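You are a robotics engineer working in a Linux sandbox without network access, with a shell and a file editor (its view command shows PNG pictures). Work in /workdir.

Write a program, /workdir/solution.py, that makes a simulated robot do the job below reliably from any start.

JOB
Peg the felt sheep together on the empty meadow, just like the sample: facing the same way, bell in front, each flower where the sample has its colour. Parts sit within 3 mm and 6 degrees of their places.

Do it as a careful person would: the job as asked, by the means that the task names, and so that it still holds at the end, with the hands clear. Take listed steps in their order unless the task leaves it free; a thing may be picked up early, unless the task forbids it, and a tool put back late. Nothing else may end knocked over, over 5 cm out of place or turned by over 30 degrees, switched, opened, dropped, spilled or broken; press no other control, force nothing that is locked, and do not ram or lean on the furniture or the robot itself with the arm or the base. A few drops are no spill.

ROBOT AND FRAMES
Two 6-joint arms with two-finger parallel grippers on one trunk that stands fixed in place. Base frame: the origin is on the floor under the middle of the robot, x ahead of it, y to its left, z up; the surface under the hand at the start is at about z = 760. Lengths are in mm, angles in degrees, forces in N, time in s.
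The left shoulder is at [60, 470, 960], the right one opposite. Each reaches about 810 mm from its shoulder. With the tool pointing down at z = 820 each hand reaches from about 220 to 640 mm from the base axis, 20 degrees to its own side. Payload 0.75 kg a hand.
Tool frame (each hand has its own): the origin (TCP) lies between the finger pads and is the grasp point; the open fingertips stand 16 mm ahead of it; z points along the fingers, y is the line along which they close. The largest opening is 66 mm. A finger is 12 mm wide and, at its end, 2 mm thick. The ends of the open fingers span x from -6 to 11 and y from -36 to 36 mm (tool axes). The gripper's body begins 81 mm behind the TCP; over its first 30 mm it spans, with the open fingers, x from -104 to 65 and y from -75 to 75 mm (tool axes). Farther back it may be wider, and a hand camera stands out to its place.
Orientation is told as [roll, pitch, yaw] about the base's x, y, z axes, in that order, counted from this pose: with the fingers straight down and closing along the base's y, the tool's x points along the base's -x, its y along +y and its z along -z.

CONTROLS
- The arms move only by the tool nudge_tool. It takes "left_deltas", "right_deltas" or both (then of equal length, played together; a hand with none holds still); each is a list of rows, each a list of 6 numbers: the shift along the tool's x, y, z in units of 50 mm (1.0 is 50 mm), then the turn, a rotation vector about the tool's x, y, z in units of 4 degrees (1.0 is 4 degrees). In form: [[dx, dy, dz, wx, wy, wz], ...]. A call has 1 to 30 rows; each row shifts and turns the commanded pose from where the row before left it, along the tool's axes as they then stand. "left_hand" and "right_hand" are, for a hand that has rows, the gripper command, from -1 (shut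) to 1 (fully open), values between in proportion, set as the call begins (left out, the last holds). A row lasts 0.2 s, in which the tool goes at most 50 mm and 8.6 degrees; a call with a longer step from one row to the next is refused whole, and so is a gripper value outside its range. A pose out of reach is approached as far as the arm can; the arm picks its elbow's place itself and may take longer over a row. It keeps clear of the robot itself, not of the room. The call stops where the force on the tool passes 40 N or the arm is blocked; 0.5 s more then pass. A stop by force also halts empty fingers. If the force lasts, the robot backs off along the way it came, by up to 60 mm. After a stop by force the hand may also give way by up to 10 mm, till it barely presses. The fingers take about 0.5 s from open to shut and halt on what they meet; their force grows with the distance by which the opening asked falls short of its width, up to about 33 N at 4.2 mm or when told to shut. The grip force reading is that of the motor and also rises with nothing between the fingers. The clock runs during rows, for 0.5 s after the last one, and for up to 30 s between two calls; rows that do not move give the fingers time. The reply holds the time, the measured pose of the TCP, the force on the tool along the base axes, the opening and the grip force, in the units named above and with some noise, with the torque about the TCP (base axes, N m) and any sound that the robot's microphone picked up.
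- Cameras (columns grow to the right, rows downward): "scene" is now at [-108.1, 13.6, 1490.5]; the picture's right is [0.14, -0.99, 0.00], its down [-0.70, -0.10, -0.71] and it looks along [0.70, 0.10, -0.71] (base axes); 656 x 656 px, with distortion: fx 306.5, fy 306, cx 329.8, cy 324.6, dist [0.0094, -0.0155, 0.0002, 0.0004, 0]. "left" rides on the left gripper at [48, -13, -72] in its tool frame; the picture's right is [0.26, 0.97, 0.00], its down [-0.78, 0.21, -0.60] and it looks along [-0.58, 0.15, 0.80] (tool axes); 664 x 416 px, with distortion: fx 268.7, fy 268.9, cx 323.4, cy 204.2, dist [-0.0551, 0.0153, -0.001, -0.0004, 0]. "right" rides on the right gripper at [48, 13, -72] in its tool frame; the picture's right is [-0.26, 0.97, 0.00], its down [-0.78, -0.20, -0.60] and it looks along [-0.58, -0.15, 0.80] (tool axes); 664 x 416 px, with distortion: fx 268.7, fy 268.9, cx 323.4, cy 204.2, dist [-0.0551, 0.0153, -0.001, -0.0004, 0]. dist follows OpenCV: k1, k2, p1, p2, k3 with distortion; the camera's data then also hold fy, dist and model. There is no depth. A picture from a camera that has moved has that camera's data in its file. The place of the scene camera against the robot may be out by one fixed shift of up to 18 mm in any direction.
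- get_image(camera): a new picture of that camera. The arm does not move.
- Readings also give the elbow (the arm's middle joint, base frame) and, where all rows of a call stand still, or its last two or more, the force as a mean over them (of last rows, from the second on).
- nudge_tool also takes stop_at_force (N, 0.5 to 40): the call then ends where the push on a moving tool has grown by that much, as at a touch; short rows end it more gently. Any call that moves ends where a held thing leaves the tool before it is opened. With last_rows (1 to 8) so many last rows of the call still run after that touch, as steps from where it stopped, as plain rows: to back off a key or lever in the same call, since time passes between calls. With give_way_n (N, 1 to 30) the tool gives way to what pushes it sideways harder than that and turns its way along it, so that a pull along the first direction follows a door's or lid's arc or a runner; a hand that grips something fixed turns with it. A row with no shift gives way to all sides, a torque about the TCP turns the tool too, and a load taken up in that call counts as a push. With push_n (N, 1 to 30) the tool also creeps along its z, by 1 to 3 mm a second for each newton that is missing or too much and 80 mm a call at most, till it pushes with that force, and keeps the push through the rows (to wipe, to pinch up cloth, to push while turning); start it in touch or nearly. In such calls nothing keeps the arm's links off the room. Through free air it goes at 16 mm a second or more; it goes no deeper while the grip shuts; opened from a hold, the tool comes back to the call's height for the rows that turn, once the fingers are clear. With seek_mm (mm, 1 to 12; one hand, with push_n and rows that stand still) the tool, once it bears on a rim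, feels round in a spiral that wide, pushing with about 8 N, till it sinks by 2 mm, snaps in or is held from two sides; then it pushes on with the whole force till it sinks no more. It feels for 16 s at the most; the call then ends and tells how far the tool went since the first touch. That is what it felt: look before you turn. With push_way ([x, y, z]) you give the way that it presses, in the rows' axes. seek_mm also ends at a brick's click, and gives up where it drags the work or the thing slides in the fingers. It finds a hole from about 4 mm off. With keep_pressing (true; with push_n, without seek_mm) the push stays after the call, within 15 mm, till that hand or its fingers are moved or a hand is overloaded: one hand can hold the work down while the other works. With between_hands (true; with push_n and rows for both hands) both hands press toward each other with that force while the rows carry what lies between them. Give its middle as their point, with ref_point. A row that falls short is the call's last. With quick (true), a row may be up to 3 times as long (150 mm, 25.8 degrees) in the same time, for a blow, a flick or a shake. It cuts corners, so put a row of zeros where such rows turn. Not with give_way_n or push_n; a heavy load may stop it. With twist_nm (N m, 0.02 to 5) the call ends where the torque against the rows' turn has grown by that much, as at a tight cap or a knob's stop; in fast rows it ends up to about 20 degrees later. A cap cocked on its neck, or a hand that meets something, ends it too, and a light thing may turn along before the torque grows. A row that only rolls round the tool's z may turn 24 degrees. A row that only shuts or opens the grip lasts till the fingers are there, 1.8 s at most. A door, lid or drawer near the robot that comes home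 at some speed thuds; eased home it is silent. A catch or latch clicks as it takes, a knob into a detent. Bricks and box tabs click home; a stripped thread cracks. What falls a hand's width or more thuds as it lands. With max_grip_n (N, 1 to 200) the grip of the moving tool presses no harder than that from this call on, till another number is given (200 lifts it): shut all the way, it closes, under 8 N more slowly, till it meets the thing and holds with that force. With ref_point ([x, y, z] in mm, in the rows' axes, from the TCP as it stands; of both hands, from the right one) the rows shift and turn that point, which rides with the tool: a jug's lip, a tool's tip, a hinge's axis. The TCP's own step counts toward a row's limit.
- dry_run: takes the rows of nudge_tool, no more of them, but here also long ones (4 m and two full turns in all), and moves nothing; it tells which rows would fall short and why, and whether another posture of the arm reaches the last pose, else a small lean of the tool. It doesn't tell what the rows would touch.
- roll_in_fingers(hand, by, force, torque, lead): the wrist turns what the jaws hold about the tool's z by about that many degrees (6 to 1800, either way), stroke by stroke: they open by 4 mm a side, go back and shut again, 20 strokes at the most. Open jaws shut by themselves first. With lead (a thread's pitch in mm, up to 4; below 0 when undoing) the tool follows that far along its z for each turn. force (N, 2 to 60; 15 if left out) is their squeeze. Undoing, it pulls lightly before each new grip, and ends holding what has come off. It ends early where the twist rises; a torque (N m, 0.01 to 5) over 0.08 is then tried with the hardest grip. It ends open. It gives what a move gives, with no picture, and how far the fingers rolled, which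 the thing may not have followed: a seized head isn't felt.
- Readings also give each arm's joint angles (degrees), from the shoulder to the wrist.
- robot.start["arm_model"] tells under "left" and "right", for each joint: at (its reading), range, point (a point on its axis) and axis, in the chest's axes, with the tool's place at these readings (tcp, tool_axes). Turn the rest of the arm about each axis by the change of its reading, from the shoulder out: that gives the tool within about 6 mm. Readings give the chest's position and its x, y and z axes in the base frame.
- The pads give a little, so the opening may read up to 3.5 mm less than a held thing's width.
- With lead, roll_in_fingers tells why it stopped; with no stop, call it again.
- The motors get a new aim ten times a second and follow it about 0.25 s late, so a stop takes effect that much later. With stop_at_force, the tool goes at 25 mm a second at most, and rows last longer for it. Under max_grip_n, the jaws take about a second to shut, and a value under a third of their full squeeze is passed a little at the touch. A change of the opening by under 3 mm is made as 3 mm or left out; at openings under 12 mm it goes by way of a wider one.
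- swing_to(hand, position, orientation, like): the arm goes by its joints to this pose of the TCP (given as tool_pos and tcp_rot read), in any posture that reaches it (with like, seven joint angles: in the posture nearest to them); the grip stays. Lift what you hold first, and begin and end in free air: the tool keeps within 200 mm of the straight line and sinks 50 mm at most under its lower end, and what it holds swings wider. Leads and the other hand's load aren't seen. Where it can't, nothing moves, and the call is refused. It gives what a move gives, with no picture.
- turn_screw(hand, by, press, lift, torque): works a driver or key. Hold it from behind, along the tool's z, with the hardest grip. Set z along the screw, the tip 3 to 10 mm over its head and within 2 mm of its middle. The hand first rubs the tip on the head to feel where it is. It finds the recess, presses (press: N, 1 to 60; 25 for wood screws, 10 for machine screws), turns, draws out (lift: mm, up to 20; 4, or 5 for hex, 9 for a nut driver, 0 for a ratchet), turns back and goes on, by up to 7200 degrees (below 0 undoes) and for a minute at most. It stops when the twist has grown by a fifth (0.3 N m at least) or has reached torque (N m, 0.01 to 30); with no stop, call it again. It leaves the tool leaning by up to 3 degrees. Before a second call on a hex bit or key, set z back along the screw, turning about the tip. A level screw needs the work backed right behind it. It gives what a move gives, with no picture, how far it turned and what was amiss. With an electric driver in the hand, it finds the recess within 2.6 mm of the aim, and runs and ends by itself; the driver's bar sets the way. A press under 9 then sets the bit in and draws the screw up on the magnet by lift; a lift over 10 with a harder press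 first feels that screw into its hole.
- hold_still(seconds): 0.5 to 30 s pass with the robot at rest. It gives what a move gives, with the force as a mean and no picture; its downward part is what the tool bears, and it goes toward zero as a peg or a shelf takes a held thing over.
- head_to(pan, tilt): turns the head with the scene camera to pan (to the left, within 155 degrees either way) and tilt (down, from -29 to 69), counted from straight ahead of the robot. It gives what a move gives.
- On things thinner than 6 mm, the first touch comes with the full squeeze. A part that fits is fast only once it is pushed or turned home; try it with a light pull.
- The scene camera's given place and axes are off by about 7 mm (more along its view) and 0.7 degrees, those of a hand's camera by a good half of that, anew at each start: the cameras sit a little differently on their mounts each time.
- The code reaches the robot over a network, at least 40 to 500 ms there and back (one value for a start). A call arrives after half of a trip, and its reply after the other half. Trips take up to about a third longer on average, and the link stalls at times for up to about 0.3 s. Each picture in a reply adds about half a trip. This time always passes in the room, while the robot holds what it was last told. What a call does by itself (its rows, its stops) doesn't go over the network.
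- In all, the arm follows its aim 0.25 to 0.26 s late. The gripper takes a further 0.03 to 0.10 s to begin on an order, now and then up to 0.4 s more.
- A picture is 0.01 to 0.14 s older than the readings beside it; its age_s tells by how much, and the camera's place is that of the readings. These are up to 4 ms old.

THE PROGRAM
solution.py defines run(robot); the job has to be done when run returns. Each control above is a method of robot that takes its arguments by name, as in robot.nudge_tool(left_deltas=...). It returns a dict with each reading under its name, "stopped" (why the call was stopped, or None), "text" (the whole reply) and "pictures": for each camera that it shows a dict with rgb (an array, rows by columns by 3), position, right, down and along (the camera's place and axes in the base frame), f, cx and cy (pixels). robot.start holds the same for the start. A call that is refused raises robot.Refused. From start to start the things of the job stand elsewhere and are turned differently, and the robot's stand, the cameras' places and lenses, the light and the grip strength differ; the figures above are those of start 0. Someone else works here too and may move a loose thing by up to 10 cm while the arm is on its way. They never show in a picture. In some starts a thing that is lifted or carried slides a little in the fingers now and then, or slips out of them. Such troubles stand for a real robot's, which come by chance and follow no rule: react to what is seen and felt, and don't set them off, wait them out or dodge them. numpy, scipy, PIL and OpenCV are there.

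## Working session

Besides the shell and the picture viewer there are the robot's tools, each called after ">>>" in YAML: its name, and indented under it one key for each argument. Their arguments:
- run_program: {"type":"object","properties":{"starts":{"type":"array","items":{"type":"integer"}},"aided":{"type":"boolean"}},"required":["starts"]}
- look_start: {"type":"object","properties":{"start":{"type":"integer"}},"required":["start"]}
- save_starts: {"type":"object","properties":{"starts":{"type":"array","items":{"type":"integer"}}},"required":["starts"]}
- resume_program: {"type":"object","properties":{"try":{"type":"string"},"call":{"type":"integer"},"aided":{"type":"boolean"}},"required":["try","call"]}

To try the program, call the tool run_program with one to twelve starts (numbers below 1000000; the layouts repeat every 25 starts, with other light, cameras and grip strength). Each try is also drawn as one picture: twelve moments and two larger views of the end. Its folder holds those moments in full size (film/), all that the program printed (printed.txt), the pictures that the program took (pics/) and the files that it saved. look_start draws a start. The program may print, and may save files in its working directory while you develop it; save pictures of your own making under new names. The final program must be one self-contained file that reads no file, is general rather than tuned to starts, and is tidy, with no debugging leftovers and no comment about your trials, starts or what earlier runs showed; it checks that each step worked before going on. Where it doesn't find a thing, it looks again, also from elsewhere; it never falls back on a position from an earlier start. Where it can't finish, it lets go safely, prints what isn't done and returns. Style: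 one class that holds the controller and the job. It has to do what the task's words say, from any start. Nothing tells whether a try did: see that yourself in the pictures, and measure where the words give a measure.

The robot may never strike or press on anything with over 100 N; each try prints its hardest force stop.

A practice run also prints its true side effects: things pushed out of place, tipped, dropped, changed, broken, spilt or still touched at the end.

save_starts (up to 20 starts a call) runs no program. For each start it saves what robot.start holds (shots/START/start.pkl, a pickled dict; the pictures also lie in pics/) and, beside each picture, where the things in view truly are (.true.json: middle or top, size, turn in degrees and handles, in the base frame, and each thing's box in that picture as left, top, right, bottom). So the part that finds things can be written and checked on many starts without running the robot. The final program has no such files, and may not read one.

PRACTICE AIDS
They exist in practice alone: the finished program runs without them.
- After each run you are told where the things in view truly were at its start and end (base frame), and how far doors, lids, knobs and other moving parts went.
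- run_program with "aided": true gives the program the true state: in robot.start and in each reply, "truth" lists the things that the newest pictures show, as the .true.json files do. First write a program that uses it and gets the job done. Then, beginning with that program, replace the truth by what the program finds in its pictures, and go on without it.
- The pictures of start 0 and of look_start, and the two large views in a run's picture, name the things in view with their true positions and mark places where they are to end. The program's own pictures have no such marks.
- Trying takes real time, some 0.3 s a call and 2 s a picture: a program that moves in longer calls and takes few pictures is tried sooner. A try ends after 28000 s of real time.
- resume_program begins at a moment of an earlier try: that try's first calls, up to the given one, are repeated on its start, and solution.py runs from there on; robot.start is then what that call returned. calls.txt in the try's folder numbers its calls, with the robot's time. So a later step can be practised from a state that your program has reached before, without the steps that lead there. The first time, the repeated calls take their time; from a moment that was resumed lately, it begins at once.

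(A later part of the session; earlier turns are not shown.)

```bash
cd /workdir && wc -l src/*.py && cat src/h_job.py
```

```text
   169 src/a_geom.py
   470 src/b_shapes.py
   444 src/c_vision.py
   291 src/e_motion.py
   303 src/f_survey.py
   156 src/g_plan.py
   445 src/h_job.py
  2278 total

    # ------------------------------------------------------------ handling a part

    def above(self, hand, pose, least_lift):
        """The pose, raised till the gripper is clear with its fingers wide open or with what they hold."""
        held = self.arms[hand].holds
        points = np.r_[finger_points(pose, self.arms[hand].opening if held else FULL_OPEN), carry(pose, BODY_POINTS)]
        if held:
            points = np.r_[points, cloud(place(held.shape, pose @ held.in_hand))]
        room = headroom(relief(self.things), points)[MARGINS.index(10 if held else 5.5)]
        return shift(z=max(least_lift, -room)) @ pose

    def spot(self, view, part, doubt, reach):
        """Find a part again near where it was; tells how well it matches."""
        scene = self.scene_round(part.pose[:3, 3], part)
        found = recognise([view], part.shape, [part.pose], scene, part.floor, doubt, reach)
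        if found.rating < FAINT or found.match < 0.4:
            return 0.0
        part.pose = found.pose
        return found.match

    def pick(self, way):
        """Take a part, looking at it from afar and from near, and lift it clear.

        Tells whether it was taken; it is left if it lies otherwise than the way was planned for."""
        hand, part = way.hand, way.part
        self.last_spot, planned = part.pose[:3, 3], part.pose
        self.travel(hand, self.above(hand, part.pose @ way.pose @ shift(z=-15), HOVER))
        far = self.look(hand)
        match = self.spot(far, part, (5, 5, 1.5, 2, 2, 6), 14)
        if (match < CLEAR_MATCH or part.kind == "tuft") and not np.isfinite(part.floor):
            self.find_again(far, part)
        elif not match:
            raise Trouble(f"the {part.kind} part is not where it should be")
        change = difference(part.pose, planned)
        if norm(change[:3]) > 10 or norm(change[3:]) > 20:
            return False
        self.grip(hand, way.width + OPEN_PLAY)
        self.straight(hand, withdrawn(part.pose @ way.pose, 14), 8)
        views = [self.look(hand), far]
        if not self.spot(views[0], part, (2, 2, 1.5, 1, 1, 3), 4):
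            raise Trouble(f"the {part.kind} part is not seen from near by")
        part.doubt = np.array([2, 2, 2.5, 2, 2, 4]) * ([1, 1, 1, 3, 3, 1] if part.kind == "tuft" and part.upset else 1)
        fit(views, [part], self.scene_round(part.pose[:3, 3], part), (4, 2.5, 2),
            loose_rig(views, part.pose[:3, 3], (0.7, 0.7, 0.7, 0.15, 0.15, 0.15)))
        self.close_in(hand, part.pose @ way.pose, 2.0 if part.kind in FLAT or part.upset else 0.0)
        self.take(way)
        return True

    def close_in(self, hand, tool, sink):
        """Bring the open fingers down round a part, and let them sink so much deeper or onto what it lies on."""
        self.straight(hand, withdrawn(tool, 6), 5, within=3)
        self.edge(hand, np.zeros(3), [withdrawn(tool, height)[:3, 3] for height in (3, -sink)], free=False)
        for _ in range(3):
            miss = (self.tool_at(hand) - tool)[:3, 3]
            if norm(miss[:2]) < 1.8 and -3 - sink < miss[2] < 1.5 - sink / 2:
                break
            self.edge(hand, np.zeros(3), [withdrawn(tool, -sink)[:3, 3]], free=miss[2] < 4)

    def take(self, way):
        """Shut the fingers on a part, lift it clear and see that it is held well."""
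        hand, part, arm = way.hand, way.part, self.arms[way.hand]
        tool, soft = self.tool_at(hand), part.kind in COLOURS
        self.grip(hand, 0, max_grip_n=KINDS[part.kind].squeeze)
        if not (0.3 * way.width if soft else way.width - 3.5) < arm.opening < way.width + 3:
            self.misses += [carry(part.pose, KINDS[part.kind].middle)] * bool(arm.opening < 3)
            self.release(hand, way.width + OPEN_PLAY)
            raise Trouble(f"the fingers missed the {part.kind} part")
        self.loose.remove(part)
        in_hand = inv(tool) @ part.pose
        part.in_hand = shift(y=-carry(in_hand, way.point)[1]) @ in_hand
        part.pivot = inv(part.in_hand) @ shift(*carry(part.in_hand, way.point))
        part.width, part.floor, arm.holds = way.width, -np.inf, part
        if soft:
            part.shape = squashed(part.shape, way.point, way.pose[:3, 1], arm.opening / way.width)
        self.lift(hand, shift(z=14) @ tool, 4, free=False)
        self.lift(hand, self.above(hand, self.tool_at(hand), 16), 8)
        self.check_hold(hand, [self.look(hand)])

    def check_hold(self, hand, views, carried=False):
        """See how the part sits in the fingers, where it may have turned or, if it was carried, slid."""
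        part = self.arms[hand].holds
        scene, ahead, tries = self.scene_round(part.pose[:3, 3]), (part.pose @ part.pivot - views[0].pose)[:3, 3], []
        angles = (0,) if part.kind == "tuft" else (0, -18, 18)
        turned_poses = [part.pose @ part.pivot @ turn("y", angle) @ inv(part.pivot) for angle in angles]
        slid_poses = [shift(*step) @ part.pose for step in (*np.outer((8, -8), ahead / norm(ahead)), (0, 0, -6))]
        for pose in turned_poses + slid_poses * bool(carried):
            trial = place(part.shape, pose, (1, 0.5, 1, 4, 8, 4))
            trial.pivot = part.pivot
            fit(views, [trial], scene, (8, 5, 3, 2))
            trial.rating = rate(views, trial, scene) * (0.85 * (trial.count > 40 and trial.match > 0.6) if tries else 1)
            tries.append(trial)
            if tries[0].match > 0.85:
                break
        part.pose = max(tries, key=lambda trial: trial.rating).pose
        if part.kind == "tuft" and peg_shown(views, part, scene) < -5:
            part.pose = aim_peg(views, part, part.pose @ BALL_TURNS, scene)
        part.in_hand = inv(self.tool_at(hand)) @ part.pose

    def release(self, hand, opening):
        """Open the fingers, draw them up and away, and open them fully."""
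        arm = self.arms[hand]
        part, arm.holds = arm.holds, None
        if part:
            part.shape, part.pivot = SHAPES[part.kind], shift(*SHAPES[part.kind][0].centre)
            self.loose.append(part)
        self.grip(hand, opening)
        self.lift(hand, withdrawn(self.tool_at(hand), 14), 4, free=False)
        self.lift(hand, self.above(hand, self.tool_at(hand) @ shift(z=-15), 15), 8)
        self.grip(hand, FULL_OPEN)

    def put_down(self, hand, way):
        """Put the held part into the seat or on the place that a way leads to, and see that it stays there."""
        part = self.arms[hand].holds
        if not np.isfinite(way.cost):
            raise Trouble(f"the {part.kind} part has nowhere to go")
        if way.rest.seat:
            return self.insert(hand, way.rest.seat, way.symmetry)
        tool = way.rest.pose @ way.symmetry @ inv(part.in_hand)
        self.lay(hand, shift(z=room_cost(way.land, tool, part.width, RELEASE_PLAY)[1]) @ tool)
        part.pose = way.rest.pose
        self.find_again(self.look(hand), part)
        if part.upset:
            self.inspect(part)

    def lay(self, hand, tool):
        """Bring the tool down to a pose from above and let go."""
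        self.last_spot = np.r_[tool[:2, 3], TABLE]
        self.travel(hand, self.above(hand, tool, 25))
        self.straight(hand, shift(z=5) @ tool)
        self.edge(hand, np.zeros(3), [tool[:3, 3] + [0, 0, z] for z in (3, 1, -1)], free=False)
        self.release(hand, self.arms[hand].holds.width + RELEASE_PLAY)

    def group_of(self, seat):
        """The meadow or the rack that a seat belongs to, and all that stands on it."""
        if seat.base is not self.rack:
            return self.built
        return [self.rack.part] + [part for part in self.loose if self.level_at(part.pose[:3, 3]) == TABLE + RACK_TOP]

    def watch(self, hand, seat, part, earlier=None):
        """Set the other hand's camera where it sees the part meet its seat from the side, across an earlier view."""
        other, side, tip = OTHER[hand], self.tool_at(hand)[:3, 1], carry(part.pose, seat.tip)

        def penalty(back):
            apart = 90 - np.abs(angle_between(back, earlier.pose[:3, 3] - tip) - 90) if earlier else 90
            return 1 - np.abs(back @ side) + 3 * np.abs(back[:, 2] - 0.4) + 5 * ramp(apart, 65, 15)

        sights = np.r_[mouth(seat) + ring(7, z=1, count=6), tip + ring(7, z=4, count=6), [tip + [0, 0, 12]]]
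        pose = self.viewpoint(other, sights, 140, penalty, [seat.base.part, part])
        if pose is not None:
            self.travel(other, pose)

    def settle(self):
        """Take all seated parts to be right in their places."""
        for seat in self.seats:
            if seat.part:
                seat.part.pose = settled(seat, seat.part.pose)

    def measure(self, hand, seat, part, earlier=()):
        """Fit the work, and then a seat's base and the part at it, to new pictures of both hands and earlier ones."""
        views = [self.look(hand), self.look(OTHER[hand]), *earlier]
        self.settle()
        base, held = seat.base.part, self.arms[hand].holds
        group = [thing for thing in self.group_of(seat) if thing is not part]
        others = self.scene_round(mouth(seat), part, *group)
        base.shape = STANDING_BODY if base.shape is BODY else base.shape
        whole = track(views, merged(group, group[0].pose), group[0].pose, mouth(seat), others + [part])
        views = whole.views
        if whole.match < 0.25:
            raise Trouble(f"the place of the {part.kind} part is not where it should be")
        move_with(group, whole.pose)
        if base is group[0]:
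            base, rest = whole, []
            whole.doubt = np.array([1.5, 1.5, 1.5, 0.5, 0.5, 1])
        else:
            rest = [place(merged([thing for thing in group if thing is not base], whole.pose), whole.pose, [1e-3] * 6)]
            base.doubt, base.pivot = np.array([2, 2, 1, 0.5, 0.5, 2.5]), shift(*carry(inv(base.pose), mouth(seat)))
        if held:
            part.pose = self.tool_at(hand) @ part.in_hand
            self.check_hold(hand, views, self.tip_offset(hand, seat)[2] > 3)
        else:
            part.pose = settled(seat, part.pose)
        part.doubt = np.array([1.5, 0.7, 1.5, 3, 6, 3] if held else [1.5, 1.5, 3, 4, 4, 4])
        fit(views, [base, part] + rest, others, (12,) * (part.kind == "body") + (8, 5, 3, 2),
            loose_rig(views, mouth(seat), (1.5, 1.5, 1.5, 0.3, 0.3, 0.3)), mouth(seat))
        move_with(group, whole.pose)
        if part.match < 0.3:
            raise Trouble(f"the {part.kind} part is not seen where it should be")
        if held:
            part.in_hand = inv(self.tool_at(hand)) @ part.pose

    def tip_offset(self, hand, seat):
        """Where the held part's peg or hole is, from the mouth of its seat."""
        return carry(self.arms[hand].holds.pose, seat.tip) - mouth(seat)

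    def press(self, hand, seat, radius, depth):
        """Lower the held part's peg or hole to this depth in its seat, and there lead it once round a small loop."""
        arm = self.arms[hand]
        height = self.tip_offset(hand, seat)[2]
        heights = np.linspace(height, -depth, int(abs(height + depth) / 2.5) + 2)[1:]
        targets = mouth(seat) + np.r_[np.outer(heights, UP), ring(radius, z=-depth, count=5), [[0, 0, -depth]] * 2]
        path = self.fine_path(hand, carry(arm.holds.in_hand, seat.tip), targets)
        ways = senses(np.vstack([arm.joints, path]))
        ways[:, 1] = 1
        self.drive(hand, np.vstack([path + arm.sag + ways * JOINT_FRICTION, path[-1] + arm.sag]))

    def sink(self, hand, seat, radius, depth, goal):
        """Press the held part lightly on its seat, and on down to the goal as long as it is seen to go in straight.

        Tells whether it is in."""
        part = self.arms[hand].holds
        sighted, ear = part.in_hand, seat.kind == "ear"
        goal = max(goal, seat.depth * ear)
        self.edge(hand, carry(part.in_hand, seat.tip), [mouth(seat, 2)])
        self.tighten(hand, FIRM_GRIP)
        for extra in (0, 2, 4, 6):
            self.press(hand, seat, radius, depth)
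            part.in_hand = sighted
            self.measure(hand, seat, part)
            offset = self.tip_offset(hand, seat)
            sunk, aside = -offset[2], norm(offset[:2])
            if (sunk < SUNK or aside > max(3.5, 2 + 0.3 * sunk) or ear and aside > 0.5 + 0.6 * sunk
                    or seat_error(seat, part.pose)[1] > 14):
                return False
            if sunk > max(0.8 * goal - 0.5, 3.5):
                pitch = tilt_of(inv(seat_pose(seat)) @ part.pose)[0]
                return not ear or seat.base is self.rack or abs(pitch) < MOST_EAR_PITCH
            radius, depth = 1.2, min(goal + extra, 9) if sunk < 4 else goal + extra
        return sunk > (0.65 if ear else 0.55) * goal

    def tighten(self, hand, force):
        """Set the force on a small round part, which turns in a light grip when pressed and creeps in a firm one."""
        part = self.arms[hand].holds
        if part.kind in ("ear", "tuft") and part.width < 20:
            self.grip(hand, 0, max_grip_n=force)

    def seating(self, hand, seat, symmetry):
        """The tool's pose with the held part in its seat; a little askew if the arm cannot reach it otherwise."""
        part, tip = self.arms[hand].holds, shift(*seat.tip)
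        tools = seat_pose(seat) @ tip @ SLANTS @ inv(tip) @ symmetry @ inv(part.in_hand)
        reached = np.isfinite(self.strain(hand, tools, 3) + self.strain(hand, shift(z=seat.depth + 10) @ tools, 3))
        if not reached.any():
            raise Trouble(f"the {part.kind} part sits badly in the fingers")
        return tools[np.argmax(reached)]

    def insert(self, hand, seat, symmetry):
        """Bring the held part over a seat, sight it from two sides, press it in, let go and see where it is."""
        part = self.arms[hand].holds

        def tool(height):
            return shift(z=height) @ self.seating(hand, seat, symmetry)

        self.last_spot = np.r_[mouth(seat)[:2], TABLE]
        self.travel(hand, self.above(hand, tool(seat.depth), 25))
        self.straight(hand, tool(seat.depth + 10))
        self.watch(hand, seat, part)
        self.measure(hand, seat, part)
        for radius, depth in PECKS:
            if seat_error(seat, part.pose)[1] > MOST_TURN:
                raise Trouble(f"the {part.kind} part has turned in the fingers")
            self.straight(hand, tool(seat.depth + 5.5), 3, within=3)
            earlier = self.look(OTHER[hand])
            self.watch(hand, seat, part, earlier)
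            self.measure(hand, seat, part, [earlier])
            cost, short = room_cost(relief(self.things), tool(0), part.width, RELEASE_PLAY, seat.depth - seat.peck + 1)
            if not np.isfinite(cost):
                raise Trouble(f"the {part.kind} part sits badly in the fingers")
            if seat_error(seat, part.pose)[1] > 4 or norm(self.tip_offset(hand, seat)[:2]) > 4:
                self.straight(hand, tool(seat.depth + 5.5), 3, within=3)
            if self.sink(hand, seat, radius, depth, seat.depth - (short or -1)):
                break
            self.lift(hand, shift(z=6 - min(self.tip_offset(hand, seat)[2], 0)) @ self.tool_at(hand), 3, free=False)
            self.tighten(hand, KINDS[part.kind].squeeze)
        else:
            raise Trouble(f"the {part.kind} part does not go in")
        self.release(hand, part.width + RELEASE_PLAY)
        part.pose, part.floor, part.upset = seat_pose(seat) @ symmetry, seat_floor(seat), False
        self.confirm(hand, seat, part)
        group = self.group_of(seat)
        level = shift(*group[0].pose[:2, 3], TABLE) @ turn("z", heading(group[0].pose[:2, 0]))
        move_with(group + [part] * (part not in group), level)

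    def confirm(self, hand, seat, part):
        """See that a part which was let go sits well, if need be from other sides."""
        for look in range(3):
            if look:
                part.pose = settled(seat, part.pose)
                self.watch(hand, seat, part, self.look(OTHER[hand]))
            with contextlib.suppress(Trouble):
                self.measure(hand, seat, part)
                if part.match > 0.55 and sits_well(seat, part.pose):
                    return
        raise Trouble(f"the {part.kind} part does not sit well")

    def sway(self, views, seat):
        """Fit the body and what it bears apart from the meadow; tells how far its nose or its tail is out of place."""
        self.settle()
        first, middle = self.built.index(seat.part), mouth(seat)
        groups, views = (self.built[:first], self.built[first:]), best_views(views, middle, [], 6)
        things = [place(merged(group, group[0].pose), group[0].pose, doubt)
                  for group, doubt in zip(groups, SWAY_DOUBTS)]
        for searches in ((10, 6, 4), (4, 2.5, 2)):
            fit(views, things, [], searches, loose_rig(views, middle, (1.5, 1.5, 1.5, 0.2, 0.2, 0.2)))
        for group, thing in zip(groups, things):
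            move_with(group, thing.pose)
        ends = [(NECK - 10, 0, 0), (TAIL, 0, 0)]
        return norm((carry(seat.part.pose, ends) - carry(seat_pose(seat), ends))[:, :2]).max() * (things[1].match > 0.4)

    def straighten(self, seat):
        """Take hold of the body where it stands, and lead it to its place."""
        part, grasps = seat.part, GRASPS[seat.kind]
        land = relief(self.without(part))
        way = best_way(part, self.hold_costs(land, part.pose @ grasps.pose, grasps.width, spare=6) + grasps.cost)
        if not np.isfinite(way.cost):
            raise Trouble("the body has swayed and is out of reach")
        hand, meadow = way.hand, self.ground.part
        self.travel(hand, self.above(hand, part.pose @ way.pose @ shift(z=-15), 25))
        far = self.look(hand)
        self.straight(hand, withdrawn(part.pose @ way.pose, 25), 8)
        others = self.scene_round(mouth(seat), *self.built)
        whole = track([self.look(hand), far], merged(self.built, meadow.pose), meadow.pose, mouth(seat), others)
        move_with(self.built, whole.pose)
        self.close_in(hand, part.pose @ way.pose, 0.0)
        self.grip(hand, 0, max_grip_n=KINDS[part.kind].squeeze)
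        self.straight(hand, shift(z=1) @ seat_pose(seat) @ way.pose, 3, free=False)
        self.settle()
        self.release(hand, FULL_OPEN)

    # ------------------------------------------------------------ the job

    def advance(self, seat):
        """Take a part, first one that has strayed near the meadow, and seat it or put it where it is better taken."""
        parts = [part for part in self.loose if part.kind == seat.kind]
        strays = [part for part in parts
                  if norm((part.pose - self.ground.part.pose)[:2, 3]) < (120 if part.upset else 80)]
        onward = self.onward_costs(seat, [thing for thing in self.things if thing not in strays])
        way = self.choose_way(seat, strays, onward)
        if not np.isfinite(way.cost):
            way = self.choose_way(seat, [part for part in parts if part not in strays], onward)
        if not np.isfinite(way.cost):
            seat.tries += 3
            raise Trouble(f"no {seat.kind} part is in reach")
        self.failures.append((seat.kind, way.pose))
        if self.pick(way):
            part, then = way.part, self.held_way(way.hand, seat, onward, way.detours)
            self.put_down(way.hand, then)
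            if then.rest.seat is seat:
                self.loose.remove(part)
                seat.part = part
        self.failures.pop()

    def fetch_early(self, part):
        """Bring a part nearer if the growing sheep would stand in the way to it."""
        seat = [seat for seat in self.seats if seat.kind == part.kind][-1]
        sheep, picks = [stand_in(other) for other in self.seats[:self.seats.index(seat)]], self.pick_costs(part)
        if self.pick_costs(part, sheep).min() > picks.min() + 2:
            detours = self.detours(part, self.onward_costs(seat, self.built + sheep), also=sheep)
            way = best_way(part, picks + detours.costs)
            if np.isfinite(way.cost) and self.pick(way):
                self.put_down(way.hand, self.best_rest(way.hand, detours))

    def put_away(self, hand):
        """Put down the held part where it can be taken again, or else anyhow on a free place of the table."""
        part = self.arms[hand].holds
        seat = next(seat for seat in self.seats if seat.kind == part.kind and not seat.part)
        with contextlib.suppress(Trouble):
            self.lift(hand, self.above(hand, self.tool_at(hand), 20), free=False)
            self.check_hold(hand, [self.look(hand)])
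            detours = self.detours(part, self.onward_costs(seat, self.things))
            self.put_down(hand, self.best_rest(hand, detours, 2 * REST_SPARE))
        for spot, lean in itertools.product(self.free_spots(self.things), (10, 35)):
            if self.arms[hand].holds:
                tool = shift(*spot) @ pointing(heading(spot - self.arms[hand].shoulder), lean)
                low = min(lowest(part.shape, tool @ part.in_hand), lowest(gripper(FULL_OPEN), tool))
                with contextlib.suppress(Trouble):
                    self.lay(hand, shift(z=TABLE + 1 - low) @ tool)

    def let_go(self):
        """Put down what a hand still holds, and leave both hands open and clear."""
        for hand, arm in self.arms.items():
            if arm.holds:
                self.put_away(hand)
            if arm.holds or arm.opening < FULL_OPEN - 3:
                self.release(hand, arm.opening + RELEASE_PLAY)

    def review(self):
        """Let go, look at everything anew, and set the body straight if it has swayed on its legs."""
        self.let_go()
        views = self.overview(self.ground.part.pose[:3, 3], STANCES[:4])
        self.take_stock(views)
        seat = next(seat for seat in self.seats if seat.kind == "body")
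        self.swayed = seat.part and self.sway(views, seat) > MOST_SWAY
        if self.swayed and self.straightenings < MOST_STRAIGHTENINGS:
            self.straightenings += 1
            with contextlib.suppress(Trouble):
                self.straighten(seat)
            self.review()

    def attempt(self, step, *arguments):
        """Do a step; if it does not work, let go and take stock again."""
        for step in [functools.partial(step, *arguments)] + [self.review] * 3:
            try:
                return step()
            except Exception as trouble:
                print(f"{trouble}; looking again")
        raise Trouble("the arms cannot go on")

    def next_seat(self):
        """The first empty seat that has all that it rests on, and has not been given up."""
        for seat in self.seats:
            needs = RESTS_ON.get(seat.kind, ())
            if not seat.part and seat.base.part and seat.tries < MOST_TRIES and all(
                    other.part for other in self.seats if other.kind in needs):
                return seat
        return None

    def build(self):
        """Find everything, fill one seat after another, and look the sheep over."""
        self.take_stock(self.begin())
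        self.seats = []
        for stage in self.stages:
            self.seats += self.order_of(stage, self.seats)
        for part in [part for part in self.loose if part.kind not in RACKED]:
            if part in self.loose:
                self.attempt(self.fetch_early, part)
        while seat := self.next_seat():
            seat.tries += 1
            self.attempt(self.advance, seat)
            if not self.next_seat():
                self.attempt(self.review)

    def work(self):
        """Do the job as far as it goes, take the hands away and tell how it went."""
        for step in (self.build, self.let_go, lambda: self.park("left"), lambda: self.park("right")):
            try:
                step()
            except Exception as trouble:
                print(trouble)
        missing = [seat.kind for seat in self.seats if not seat.part] if self.seats else ["the whole sheep"]
        missing += ["setting the body straight"] * bool(self.swayed)
        print("not done: " + ", ".join(missing) if missing else "the sheep is finished")


def run(robot):
    SheepBuilder(robot).work()
```

```bash
cd /workdir && cat src/g_plan.py
```

```text
    # ------------------------------------------------------------ choosing grasps
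    # Tables of costs have one row for each hand and one column for each grasp.

    def reach_cost(self, hand, poses):
        """What it costs to hold the tool at these poses and a little above them; a stretched arm is less steady."""
        costs, lean = np.full(len(poses), np.inf), angle_between(poses[:, :3, 2], np.array(DOWN))
        fair = np.flatnonzero(lean < MOST_LEAN)
        gap = lowest(GRIPPER_BODY, poses[fair]) - TABLE
        costs[fair] = (self.strain(hand, poses[fair]) + (lean[fair] / 50) ** 2 + ramp(lean[fair], 58, MOST_LEAN)
                       + np.where(gap > 2, 3 * ramp(gap, 7, 2), np.inf))
        fair = np.isfinite(costs)
        elbow = self.joints_for(hand, poses[fair])[:, 2]
        costs[fair] += (0.5 * self.strain(hand, shift(z=HOVER) @ poses[fair])
                        + 3 * ramp(elbow, 65, 25) ** 2 + 3 * ramp(elbow, 40, 25))
        return costs

    def hold_costs(self, land, poses, widths, play=OPEN_PLAY, spare=0.0):
        """What it costs to hold these widths with the tool at these poses, among the things of a relief."""
        costs = np.array([self.reach_cost(hand, poses) for hand in HANDS])
        fair = np.isfinite(costs).any(0)
        if fair.any():
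            costs[:, fair] += room_cost(land, poses[fair], np.broadcast_to(widths, fair.shape)[fair], play, spare)[0]
        return costs

    def seat_costs(self, land, seat, grasps):
        """What it costs to fill a seat with these grasps, for each of the part's symmetries."""
        tools = (seat_pose(seat) @ symmetries(seat.kind)[:, None] @ grasps.pose).reshape(-1, 4, 4)
        keys = tools.reshape(-1, 16) @ np.sqrt(np.arange(2, 18))
        _, first, same = np.unique(keys.round(5), return_index=True, return_inverse=True)
        count = len(grasps.width)
        costs = self.hold_costs(land, tools[first], grasps.width[first % count], RELEASE_PLAY, seat.depth - seat.peck)
        return costs[:, same].reshape(2, -1, count)

    def onward_costs(self, seat, things):
        """What it costs to fill a seat among these things."""
        return self.seat_costs(relief(things), seat, GRASPS[seat.kind]).min(1)

    def own_costs(self, kind):
        """What each grasp of a kind costs by itself; one like a grasp that has failed costs more."""
        grasps = GRASPS[kind]
        return grasps.cost + sum(1.5 * ramp(norm((grasps.pose - pose)[:, :3, 1:3].reshape(-1, 6)), 0.6, 0.2)
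                                 for failed, pose in self.failures if failed == kind)

    def pick_costs(self, part, also=()):
        """What it costs to take a part; the fingertips may come to rest on what it lies on."""
        land, grasps = relief(self.without(part) + list(also)), GRASPS[part.kind]
        holds = self.hold_costs(land, part.pose @ grasps.pose, grasps.width, spare=PICK_SPARE)
        return holds + self.own_costs(part.kind)

    def order_of(self, seats, earlier):
        """An order for the seats of a stage in which those filled first are least in the way."""
        def cost_as_last(seat):
            others = [stand_in(other) for other in earlier + seats if other is not seat]
            costs = self.onward_costs(seat, self.built + others) + GRASPS[seat.kind].cost
            return costs.min() + 0.5 * (seat.kind in COLOURS)

        seats, order = list(seats), []
        while len(seats) > 1:
            order.insert(0, min(seats, key=cost_as_last))
            seats.remove(order[0])
        return seats + order

    def free_spots(self, things, count=8):
        """Places on the table, well apart, that are far from these things and near the robot."""
        table = ConvexHull(self.table).equations
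        grid = np.stack(np.meshgrid(np.arange(240, 660, 15), np.arange(-330, 330, 15)), -1).reshape(-1, 2)
        grid = grid[(grid @ table[:, :2].T + table[:, 2]).max(1) < -5]
        room = KDTree(np.concatenate([cloud(thing)[:, :2] for thing in things])).query(grid)[0]
        spots = []
        for spot in grid[np.argsort(0.1 * norm(grid - [360, 0]) - np.minimum(room, 60))]:
            if all(norm(spot - other) > 65 for other in spots):
                spots.append(spot)
        return [np.r_[spot, TABLE] for spot in spots[:count]]

    def rests_for(self, part, things, land):
        """Free places to put a part down on its way: poses on the table or the rack, and seats in the rack."""
        kind, info, rack, rests = part.kind, KINDS[part.kind], self.rack.part, []
        spots, points = self.free_spots(things), thinned(SHAPES[kind], 12)
        if rack and kind in ("body", "head", "collar"):
            spots += list(carry(rack.pose, [(x, 0, RACK_TOP) for x in (19, 78, 138)]))
        for tilts, step, cost, steady in ((info.usual * (kind not in PEGGED), 15, 0.0, True),
                                          (info.fallen * (part.upset or kind == "tuft"), 30, 2.0, True),
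                                          ([tilt_of(part.pose)] * (part.upset and part in self.loose), 30, 4.0, True),
                                          (info.tipping * part.upset, 30, 9.0, False)):
            for spot in spots:
                rests += [Record(pose=pose, seat=None, cost=cost, steady=steady)
                          for pose in resting(kind, tilts, spot, spot[2], step)
                          if headroom(land, carry(pose, points))[MARGINS.index(10)] > -10.5]
        holes = RACK_WIDE_HOLES if kind in ("leg", "ear") else RACK_NARROW_HOLES if kind in PEGGED else []
        for hole, yaw in itertools.product(holes if rack else (), range(0, 360, 15)):
            seat = new_seat(kind, self.rack, shift(*hole, RACK_FLOOR + (kind == "ear")) @ turn("z", yaw), 9)
            if all(norm(thing.pose[:2, 3] - seat_pose(seat)[:2, 3]) > 30 for thing in self.loose if thing is not part):
                rests.append(Record(pose=seat_pose(seat), seat=seat, cost=1.0, steady=True))
        return rests

    def detours(self, part, onward, hop=HOP, also=()):
        """The rests for a part, what it costs to get on from each, and the costs of going by way of the best one.

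        The way from a rest may lead over further rests; each time the part is put down costs a hop.
        Where the part tips over, the way on is not known, and the rest's own cost stands for it."""
        things, grasps, own = self.without(part) + list(also), GRASPS[part.kind], self.own_costs(part.kind)
        land = relief(things)
        rests = self.rests_for(part, things, land)
        holds = np.array([self.hold_costs(land, rest.pose @ grasps.pose, grasps.width, spare=PICK_SPARE)
                          for rest in rests]).reshape(-1, *onward.shape)
        costs = np.full(onward.shape, np.inf)
        for _ in range(3):
            known = (holds + own + np.minimum(onward, costs)).min((1, 2))
            values = np.where([rest.steady for rest in rests], known, hop) + [hop + rest.cost for rest in rests]
            costs = (holds + values[:, None, None]).min(0, initial=np.inf)
        return Record(land=land, rests=rests, values=values, costs=costs)

    def best_rest(self, hand, detours, spare=REST_SPARE):
        """The best place to put down the part in the fingers."""
        part, best = self.arms[hand].holds, Record(cost=np.inf)
        for rest, value in zip(detours.rests, np.minimum(detours.values, 30)):
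            turns = symmetries(part.kind) if part.kind in PEGGED else np.eye(4)[None]
            tools = rest.pose @ turns @ inv(part.in_hand)
            costs = self.hold_costs(detours.land, tools, part.width, RELEASE_PLAY, spare)[HANDS.index(hand)] + value
            if costs.min() < best.cost:
                best = Record(cost=costs.min(), rest=rest, symmetry=turns[np.argmin(costs)], land=detours.land)
        return best

    def choose_top(self, leg, onward):
        """Take that end of a fallen leg for its top by which it is handled better."""
        poses, costs = (leg.pose, leg.pose @ END_FOR_END), []
        for leg.pose in poses:
            costs.append(np.min(self.pick_costs(leg) + np.minimum(onward, 9)))
        leg.pose = poses[np.argmin(costs)]

    def choose_way(self, seat, parts, onward):
        """The part, the hand and the grasp with which to begin filling a seat."""
        for part in parts:
            if part.kind == "leg" and part.upset:
                self.choose_top(part, onward)
        picks = {part: self.pick_costs(part) for part in parts}
        hop, ideal = hop_cost(seat), np.min(onward + GRASPS[seat.kind].cost)
        best = min((best_way(part, costs + onward) for part, costs in picks.items()),
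                   key=lambda way: way.cost, default=Record(cost=np.inf))
        for part in sorted(picks, key=lambda part: picks[part].min())[:2]:
            if best.cost > hop + 1 + picks[part].min() + ideal:
                detours = self.detours(part, onward, hop)
                best = min(best, best_way(part, picks[part] + detours.costs, detours), key=lambda way: way.cost)
        return best

    def held_way(self, hand, seat, onward, detours):
        """How the part in the fingers goes on: into its seat, or to a rest, with one of its symmetries."""
        part = self.arms[hand].holds
        hold = Record(pose=inv(part.in_hand)[None], width=np.array([part.width]))
        costs = self.seat_costs(relief(self.things), seat, hold)[HANDS.index(hand), :, 0]
        way = Record(cost=costs.min(), rest=Record(seat=seat), symmetry=symmetries(part.kind)[np.argmin(costs)])
        if way.cost > hop_cost(seat) + 3 + np.min(onward + GRASPS[part.kind].cost):
            detours = detours or self.detours(part, onward, hop_cost(seat))
            way = min(way, self.best_rest(hand, detours), key=lambda way: way.cost)
        return way
```

```bash
cd /workdir && cat src/f_survey.py
```

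```text
    # ------------------------------------------------------------ taking stock

    def stance(self, hand, target, swing, lean, spin, distance, back):
        """A pose high above the work from which the hand's camera takes in the target and what is round it."""
        arm, side = self.arms[hand], 1 if hand == "left" else -1
        outward = heading(target - arm.shoulder)
        pose = pointing(outward + swing * side, lean, spin * side)
        pose[:3, 3] = target - [back, 0, 0] - pose[:3, :3] @ (turn("y", -22)[:3, 2] * distance + arm.mount[:3, 3])
        pose[2, 3] += max(0, SURVEY_HEIGHT - lowest(gripper(FULL_OPEN), pose))
        poses = np.array([shift(*turn("z", outward)[:3, 0] * -step) @ pose for step in range(0, 400, 10)])
        return poses[np.argmin(np.maximum(self.strain(hand, poses), 0.9))]

    def overview(self, target, stances):
        views = []
        for hand in HANDS:
            self.park(OTHER[hand])
            for stance in stances:
                with contextlib.suppress(Trouble):
                    self.travel(hand, self.stance(hand, target, *stance))
                    views.append(self.look(hand))
        return views

    def rough_meadows(self):
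        """Rough poses of what may be the empty meadow, as the head sees it from one way after another."""
        for pan, tilt in ((0, 45), (25, 50), (-25, 50), (0, 30)):
            for hand in HANDS:
                self.park(hand)
            self.robot.head_to(pan=pan, tilt=tilt)
            picture = self.robot.get_image(camera="scene")["pictures"]["scene"]
            for patch in green_patches(make_view(picture, given_camera(picture), self.tints["scene"]))[:1]:
                yield patch.pose

    def find_mount(self, hand, views):
        """Where the hand's camera sits, from the fingers in its pictures."""
        rig = Record(doubt=np.array([6, 6, 6, 0.4, 0.4, 0.4]), poses=lambda state: len(views) * [
            shift(*state[:3]) @ CAMERA_MOUNT[hand] @ twist(np.r_[0, 0, 0, state[3:]])])
        for view in views:
            view.pose, view.fingers = CAMERA_MOUNT[hand], []
        fit(views, [place(views[0].own, np.eye(4), [1e-3] * 6)], searches=(40, 25, 12, 6, 3, 2), rig=rig)
        self.arms[hand].mount = views[0].pose

    def calibrate(self, views, things, searches, others=()):
        """Fit these things together with the errors of the joint readings."""
        begin = np.concatenate([self.arms[hand].offsets for hand in HANDS])

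        def poses(state):
            for hand, offsets in zip(HANDS, (begin + state).reshape(2, 6)):
                self.arms[hand].offsets = offsets
            return [self.aimed(view).pose for view in views]

        fit(views, things, others, searches, Record(doubt=np.tile(OFFSET_DOUBT, 2), poses=poses))

    def calibrate_on_meadow(self, views, rough):
        """Calibrate cameras and arms; the meadow's rim is fitted first, then its holes either way round."""
        for hand, arm in self.arms.items():
            arm.offsets = np.zeros(6)
            self.find_mount(hand, [view for view in views if view.hand == hand])
        rim = place(MEADOW[:2], rough, (30, 30, 0.01, 0.01, 0.01, 15))
        self.calibrate(views, [rim], (45, 30, 18, 10, 5))
        tries = [place(MEADOW, rim.pose @ turn("z", angle), LEVEL_DOUBT) for angle in (0, 180)]
        for meadow in tries:
            fit(views, [meadow], searches=(5, 3))
        self.ground.part = max(tries, key=lambda thing: thing.match)
        self.calibrate(views, [self.ground.part], (4, 2.5))
        return self.ground.part.match > 0.7

    def read_sample(self, views):
        """Learn from the sample which colour goes where and which way the sheep faces."""
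        spots = [spots_of(views, colour, TABLE + 43, 10)[:3] for colour in COLOURS]
        fits = [(*align(FLOWER_HOLES, [seen[k] for k in order]), [COLOURS[k] for k in order])
                for seen in itertools.product(*spots) for order in itertools.permutations(range(4))]
        pose, errors, colours = min(fits, key=lambda found: found[1].max(), default=(None, np.array([np.inf]), None))
        if errors.max() > 4:
            return False
        ground = Thing(part=place(MEADOW, pose))
        ways = [sum(sheep_seats(ground, colours, facing), []) for facing in (0, 180)]
        heads = np.array([[carry(seat_pose(seat), KINDS["head"].middle) for seat in seats if seat.kind == "head"]
                          for seats in ways])
        facing = int(np.argmax(vote(views, "black", heads)))
        things = [ground.part] + [stand_in(seat) for seat in ways[facing]]
        points = carry(inv(pose), np.concatenate([cloud(thing)[::5] for thing in things]))
        self.fixtures = [place([piece(points[ConvexHull(points).vertices], None, like="sample")], pose)]
        self.stages = sheep_seats(self.ground, colours, 180 * facing)
        self.seats = sum(self.stages, [])
        return True

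    def begin(self):
        """Find the meadow, calibrate the arms on it and read the sample."""
        for rough in self.rough_meadows():
            views = self.overview(carry(rough, [0, 0, MEADOW_TOP]), STANCES)
            if self.calibrate_on_meadow(views, rough):
                break
        else:
            raise Trouble("the empty meadow is not in sight")
        for offset in ((130, -130, 0), (130, 130, 0), None):
            if self.read_sample(views):
                return views
            if offset:
                views += self.overview(self.ground.part.pose[:3, 3] + offset, STANCES[1:4])
        raise Trouble("the sample is not in sight")

    @property
    def built(self):
        return [seat.part for seat in [self.ground] + self.seats if seat.part]

    @property
    def things(self):
        return self.built + self.loose + self.fixtures + [self.rack.part] * bool(self.rack.part)

    def without(self, part):
        return [thing for thing in self.things if thing is not part]

    def scene_round(self, point, *but, reach=190):
        return [thing for thing in self.things if thing not in but and norm(thing.pose[:2, 3] - point[:2]) < reach
                + 100 * (thing is self.rack.part)]

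    def level_at(self, spot):
        """The height of the table, the rack or the meadow at a spot."""
        for support, top in ((self.rack.part, RACK_TOP), (self.ground.part, MEADOW_TOP)):
            if support and clearance(support.shape, support.pose, [[spot[0], spot[1], TABLE + 7]]) < 0:
                return TABLE + top
        return TABLE

    def refind_meadow(self, views):
        old = self.ground.part.pose
        shape = merged(self.built, old)
        found = recognise(best_views(views, carry(old, [0, 0, 20]), []), shape, [old], [], doubt=LEVEL_DOUBT, reach=15)
        if found.rating < SURE:
            for spot in [spot for spot in spots_of(views, "grass", TABLE + MEADOW_TOP, 55)[:3]
                         if norm(spot - self.fixtures[0].pose[:3, 3]) > 90]:
                poses = [shift(*spot[:2], TABLE) @ turn("z", yaw) for yaw in range(0, 360, 15)]
                other = recognise(best_views(views, spot, []), shape, poses, [], doubt=LEVEL_DOUBT, reach=35)
                found = max(found, other, key=lambda thing: thing.rating)
        if found.rating > LIKELY:
            move_with(self.built, found.pose)

    def check_seats(self, views):
        """See which of the seats that were worked on hold their part; one that sits badly counts as loose.

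        A part that was once seen to sit well keeps its seat unless it is clearly seen to have left it.
        Gives the seats whose part cannot be made out."""
        unseen = []
        for seat in sorted(self.seats, key=lambda seat: bool(seat.part)):
            covered = any(other.part and seat.kind in RESTS_ON.get(other.kind, ()) for other in self.seats)
            if seat.tries and seat.base.part and not covered:
                old, seat.part = seat.part, None
                poses = [old.pose] if old else list(seat_pose(seat) @ symmetries(seat.kind)[:4])
                poses += [shift(z=z) @ pose for z in (5, 10) for pose in poses]
                part = self.recognise_part(views, seat.kind, poses, seat_floor(seat), (3, 3, 3, 4, 4, 4), 4)
                if part.rating < (SURE if old else LIKELY):
                    seat.part = old
                    unseen += [seat] * bool(old and part.rating < LIKELY)
                elif sits_well(seat, part.pose, 1.6 if old or seat.tries > 3 else 1.2):
                    seat.part = old or part
                else:
                    self.loose.append(part)
        return unseen

    def recognise_part(self, views, kind, poses, floor=-np.inf, doubt=USUAL_DOUBT, reach=8):
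        """A part fitted from the likeliest of these poses; if it seems to rest on a level, it is laid exactly on it."""
        middle = carry(poses[0], KINDS[kind].middle)
        scene = self.scene_round(middle)
        part = recognise(best_views(views, middle, scene), SHAPES[kind], poses, scene, floor, doubt, reach)
        if part.rating:
            middle = carry(part.pose, KINDS[kind].middle)
            gap = lowest(part.shape, part.pose) - self.level_at(middle)
            if abs(gap) < 5 and not np.isfinite(floor):
                part.pose = shift(z=-gap) @ part.pose
            part.kind, part.upset = kind, bool(part.pose[2, 2] < 0.7)
            part.rating *= self.unclaimed(middle) * self.credit(middle)
        return part

    def find_again(self, view, part):
        """See anew in which way a loose part lies; forget it if it is not there."""
        info = KINDS[part.kind]
        middle = carry(part.pose, info.middle)
        self.loose.remove(part)
        best, level = self.recognise_part([view], part.kind, [part.pose], reach=14), self.level_at(middle)
        if best.rating < CERTAIN or best.match < CLEAR_MATCH:
            tries = [self.recognise_part([view], part.kind, resting(part.kind, [tilt], middle, level),
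                                         doubt=FALLEN_DOUBT, reach=14)
                     for tilt in info.usual + info.fallen + info.tipping]
            other = max(tries, key=lambda found: found.rating)
            best = other if other.rating > 1.1 * best.rating else best
        if best.rating < LIKELY:
            raise Trouble(f"the {part.kind} part is not where it should be")
        if part.kind == "tuft":
            poses = tufts_in_line(view, carry(best.pose, info.middle), level)
            best.pose = aim_peg([view], best, poses, self.scene_round(middle))
        part.pose, part.upset, part.rating = best.pose, bool(best.pose[2, 2] < 0.7), best.rating
        self.loose.append(part)

    def inspect(self, part):
        """Look at a loose part from near by."""
        middle = carry(part.pose, KINDS[part.kind].middle)
        sights = middle + ring(14, z=3, count=6)
        for hand in sorted(HANDS, key=lambda hand: norm(self.arms[hand].shoulder - middle)):
            self.park(OTHER[hand])
            pose = self.viewpoint(hand, sights, 140, lambda back: 4 * np.abs(back[:, 2] - 0.8), [part])
            if pose is not None:
                self.travel(hand, pose)
                return self.find_again(self.look(hand), part)

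    def unclaimed(self, point):
        """Whether a point lies outside all known things; a peg may have a part round it."""
        return all(clearance([piece for piece in thing.shape if piece.stuff != "peg"], thing.pose, [point]) > 2
                   for thing in self.things)

    def credit(self, points):
        """How much a likeness at these points counts: less if far from the meadow or where the fingers met nothing."""
        far = ramp(norm(points[..., :2] - self.ground.part.pose[:2, 3]), 340, 440)
        return 1 - 0.2 * far - 0.2 * np.any([norm(points - miss) < 20 for miss in self.misses], 0)

    def wanted(self, kind):
        return (sum(seat.kind == kind and not seat.part for seat in self.seats)
                - sum(part.kind == kind for part in self.loose))

    def candidates(self, views, kind, level, height, count):
        """The clearest unclaimed spots at which a part may rest on a level, with its middle so much higher."""
        info = KINDS[kind]
        for stuff in info.stuffs:
            spots = (spot for spot in spots_of(views, stuff, level + height, info.radius, self.credit)
                     if self.unclaimed(spot) and any(level in (self.level_at(point), TABLE + RACK_FLOOR)
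                                                     for point in spot + ring(12, count=4)))
            yield from itertools.islice(spots, count)

    def find_loose(self, views, kind, fallen, count, enough):
        """Add up to so many parts of a kind that rest in the usual way, or in any way and on anything."""
        info, found, full = KINDS[kind], [], len(self.loose) + count
        racked = kind in RACKED and not fallen
        tilts, doubt = (info.usual + info.fallen + info.tipping, FALLEN_DOUBT) if fallen else (info.usual, USUAL_DOUBT)
        heights = np.unique([round(carry(resting(kind, [tilt], np.zeros(2), 0, 360)[0], info.middle)[2] / 8) * 8
                             for tilt in tilts])
        for level, height in itertools.product((TABLE, TABLE + RACK_TOP, TABLE + MEADOW_TOP) if fallen else
                                               (TABLE + RACK_FLOOR * racked,), heights):
            for spot in self.candidates(views, kind, level, height, count + 3):
                poses = [pose for pose in resting(kind, tilts, spot, level)
                         if abs(carry(pose, info.middle)[2] - spot[2]) < 6]
                part = self.recognise_part(views, kind, poses, TABLE + RACK_TOP + 2 if racked else -np.inf,
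                                           doubt, info.radius)
                (self.loose if part.rating > (CERTAIN if fallen else SURE) else found).append(part)
                if len(self.loose) == full:
                    return True
        for part in sorted(found, key=lambda part: -part.rating):
            if len(self.loose) < full and part.rating > enough and self.unclaimed(carry(part.pose, info.middle)):
                self.loose.append(part)
        return len(self.loose) == full

    def find_rack(self):
        """The rack, from the legs and flowers that stand in it."""
        racked = [part for part in self.loose if part.kind in RACKED and np.isfinite(part.floor)]
        holes = [np.array(RACK_WIDE_HOLES if part.kind == "leg" else RACK_FLOWER_HOLES) for part in racked]
        spots = np.array([part.pose[:3, 3] for part in racked])
        best = []
        for i, j in itertools.combinations(range(len(racked)), 2):
            for pair in itertools.product(holes[i], holes[j]):
                local = carry(inv(align(pair, spots[[i, j]])[0]), spots)[:, :2]
                matches = [(hole, spot) for mine, at, spot in zip(holes, local, spots)
                           for hole in mine if norm(hole - at) < 3]
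                best = max(best, matches, key=len)
        if len(best) > 4 or (len(best) > 2 and not self.rack.part):
            self.rack.part = place(RACK, align(*zip(*best))[0])

    def find_sign(self, views):
        for spot in [spot for spot in spots_of(views, "wool", TABLE + 14, 22) if self.unclaimed(spot)][:3]:
            poses = [shift(*spot[:2], TABLE) @ turn("z", yaw) for yaw in range(0, 180, 15)]
            sign = recognise(best_views(views, spot, self.things), SIGN, poses, self.things, reach=30)
            if sign.rating > LIKELY:
                self.fixtures[1:] = [sign]
                return

    def take_stock(self, views):
        """Find where everything is now, looking again from elsewhere while a part is missing."""
        middle = self.ground.part.pose[:3, 3]
        targets = [self.last_spot, middle + [-170, 0, 0], middle + [0, 200, 0], middle + [0, -200, 0]]
        known, self.loose = self.loose, []
        self.refind_meadow(views)
        unseen = self.check_seats(views)
        for old in known:
            part = self.recognise_part(views, old.kind, [old.pose], old.floor, reach=5)
            if part.rating > SURE and self.wanted(old.kind) > 0:
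                self.loose.append(part)
        while True:
            for fallen, kind in itertools.product((False, True), KINDS):
                if self.wanted(kind) > 0:
                    lenient = len(targets) < 4 if fallen else kind in RACKED
                    self.find_loose(views, kind, fallen, self.wanted(kind), LIKELY if lenient else SURE)
                if kind == "leg":
                    self.find_rack()
            if not targets or not any(self.wanted(kind) > 0 for kind in KINDS):
                break
            views = views + self.overview(targets.pop(0), STANCES[1:4])
        for seat in unseen:
            if self.find_loose(views, seat.kind, True, 1, CERTAIN):
                seat.part = None
        if len(self.fixtures) < 2:
            self.find_sign(views)
        for part in list(self.loose):
            if not np.isfinite(part.floor) and (part.upset or part.rating < (SURE if part.kind in PEGGED else CERTAIN)):
                with contextlib.suppress(Trouble):
                    self.inspect(part)
        self.table += [thing.pose[:2, 3] for thing in self.things]
```

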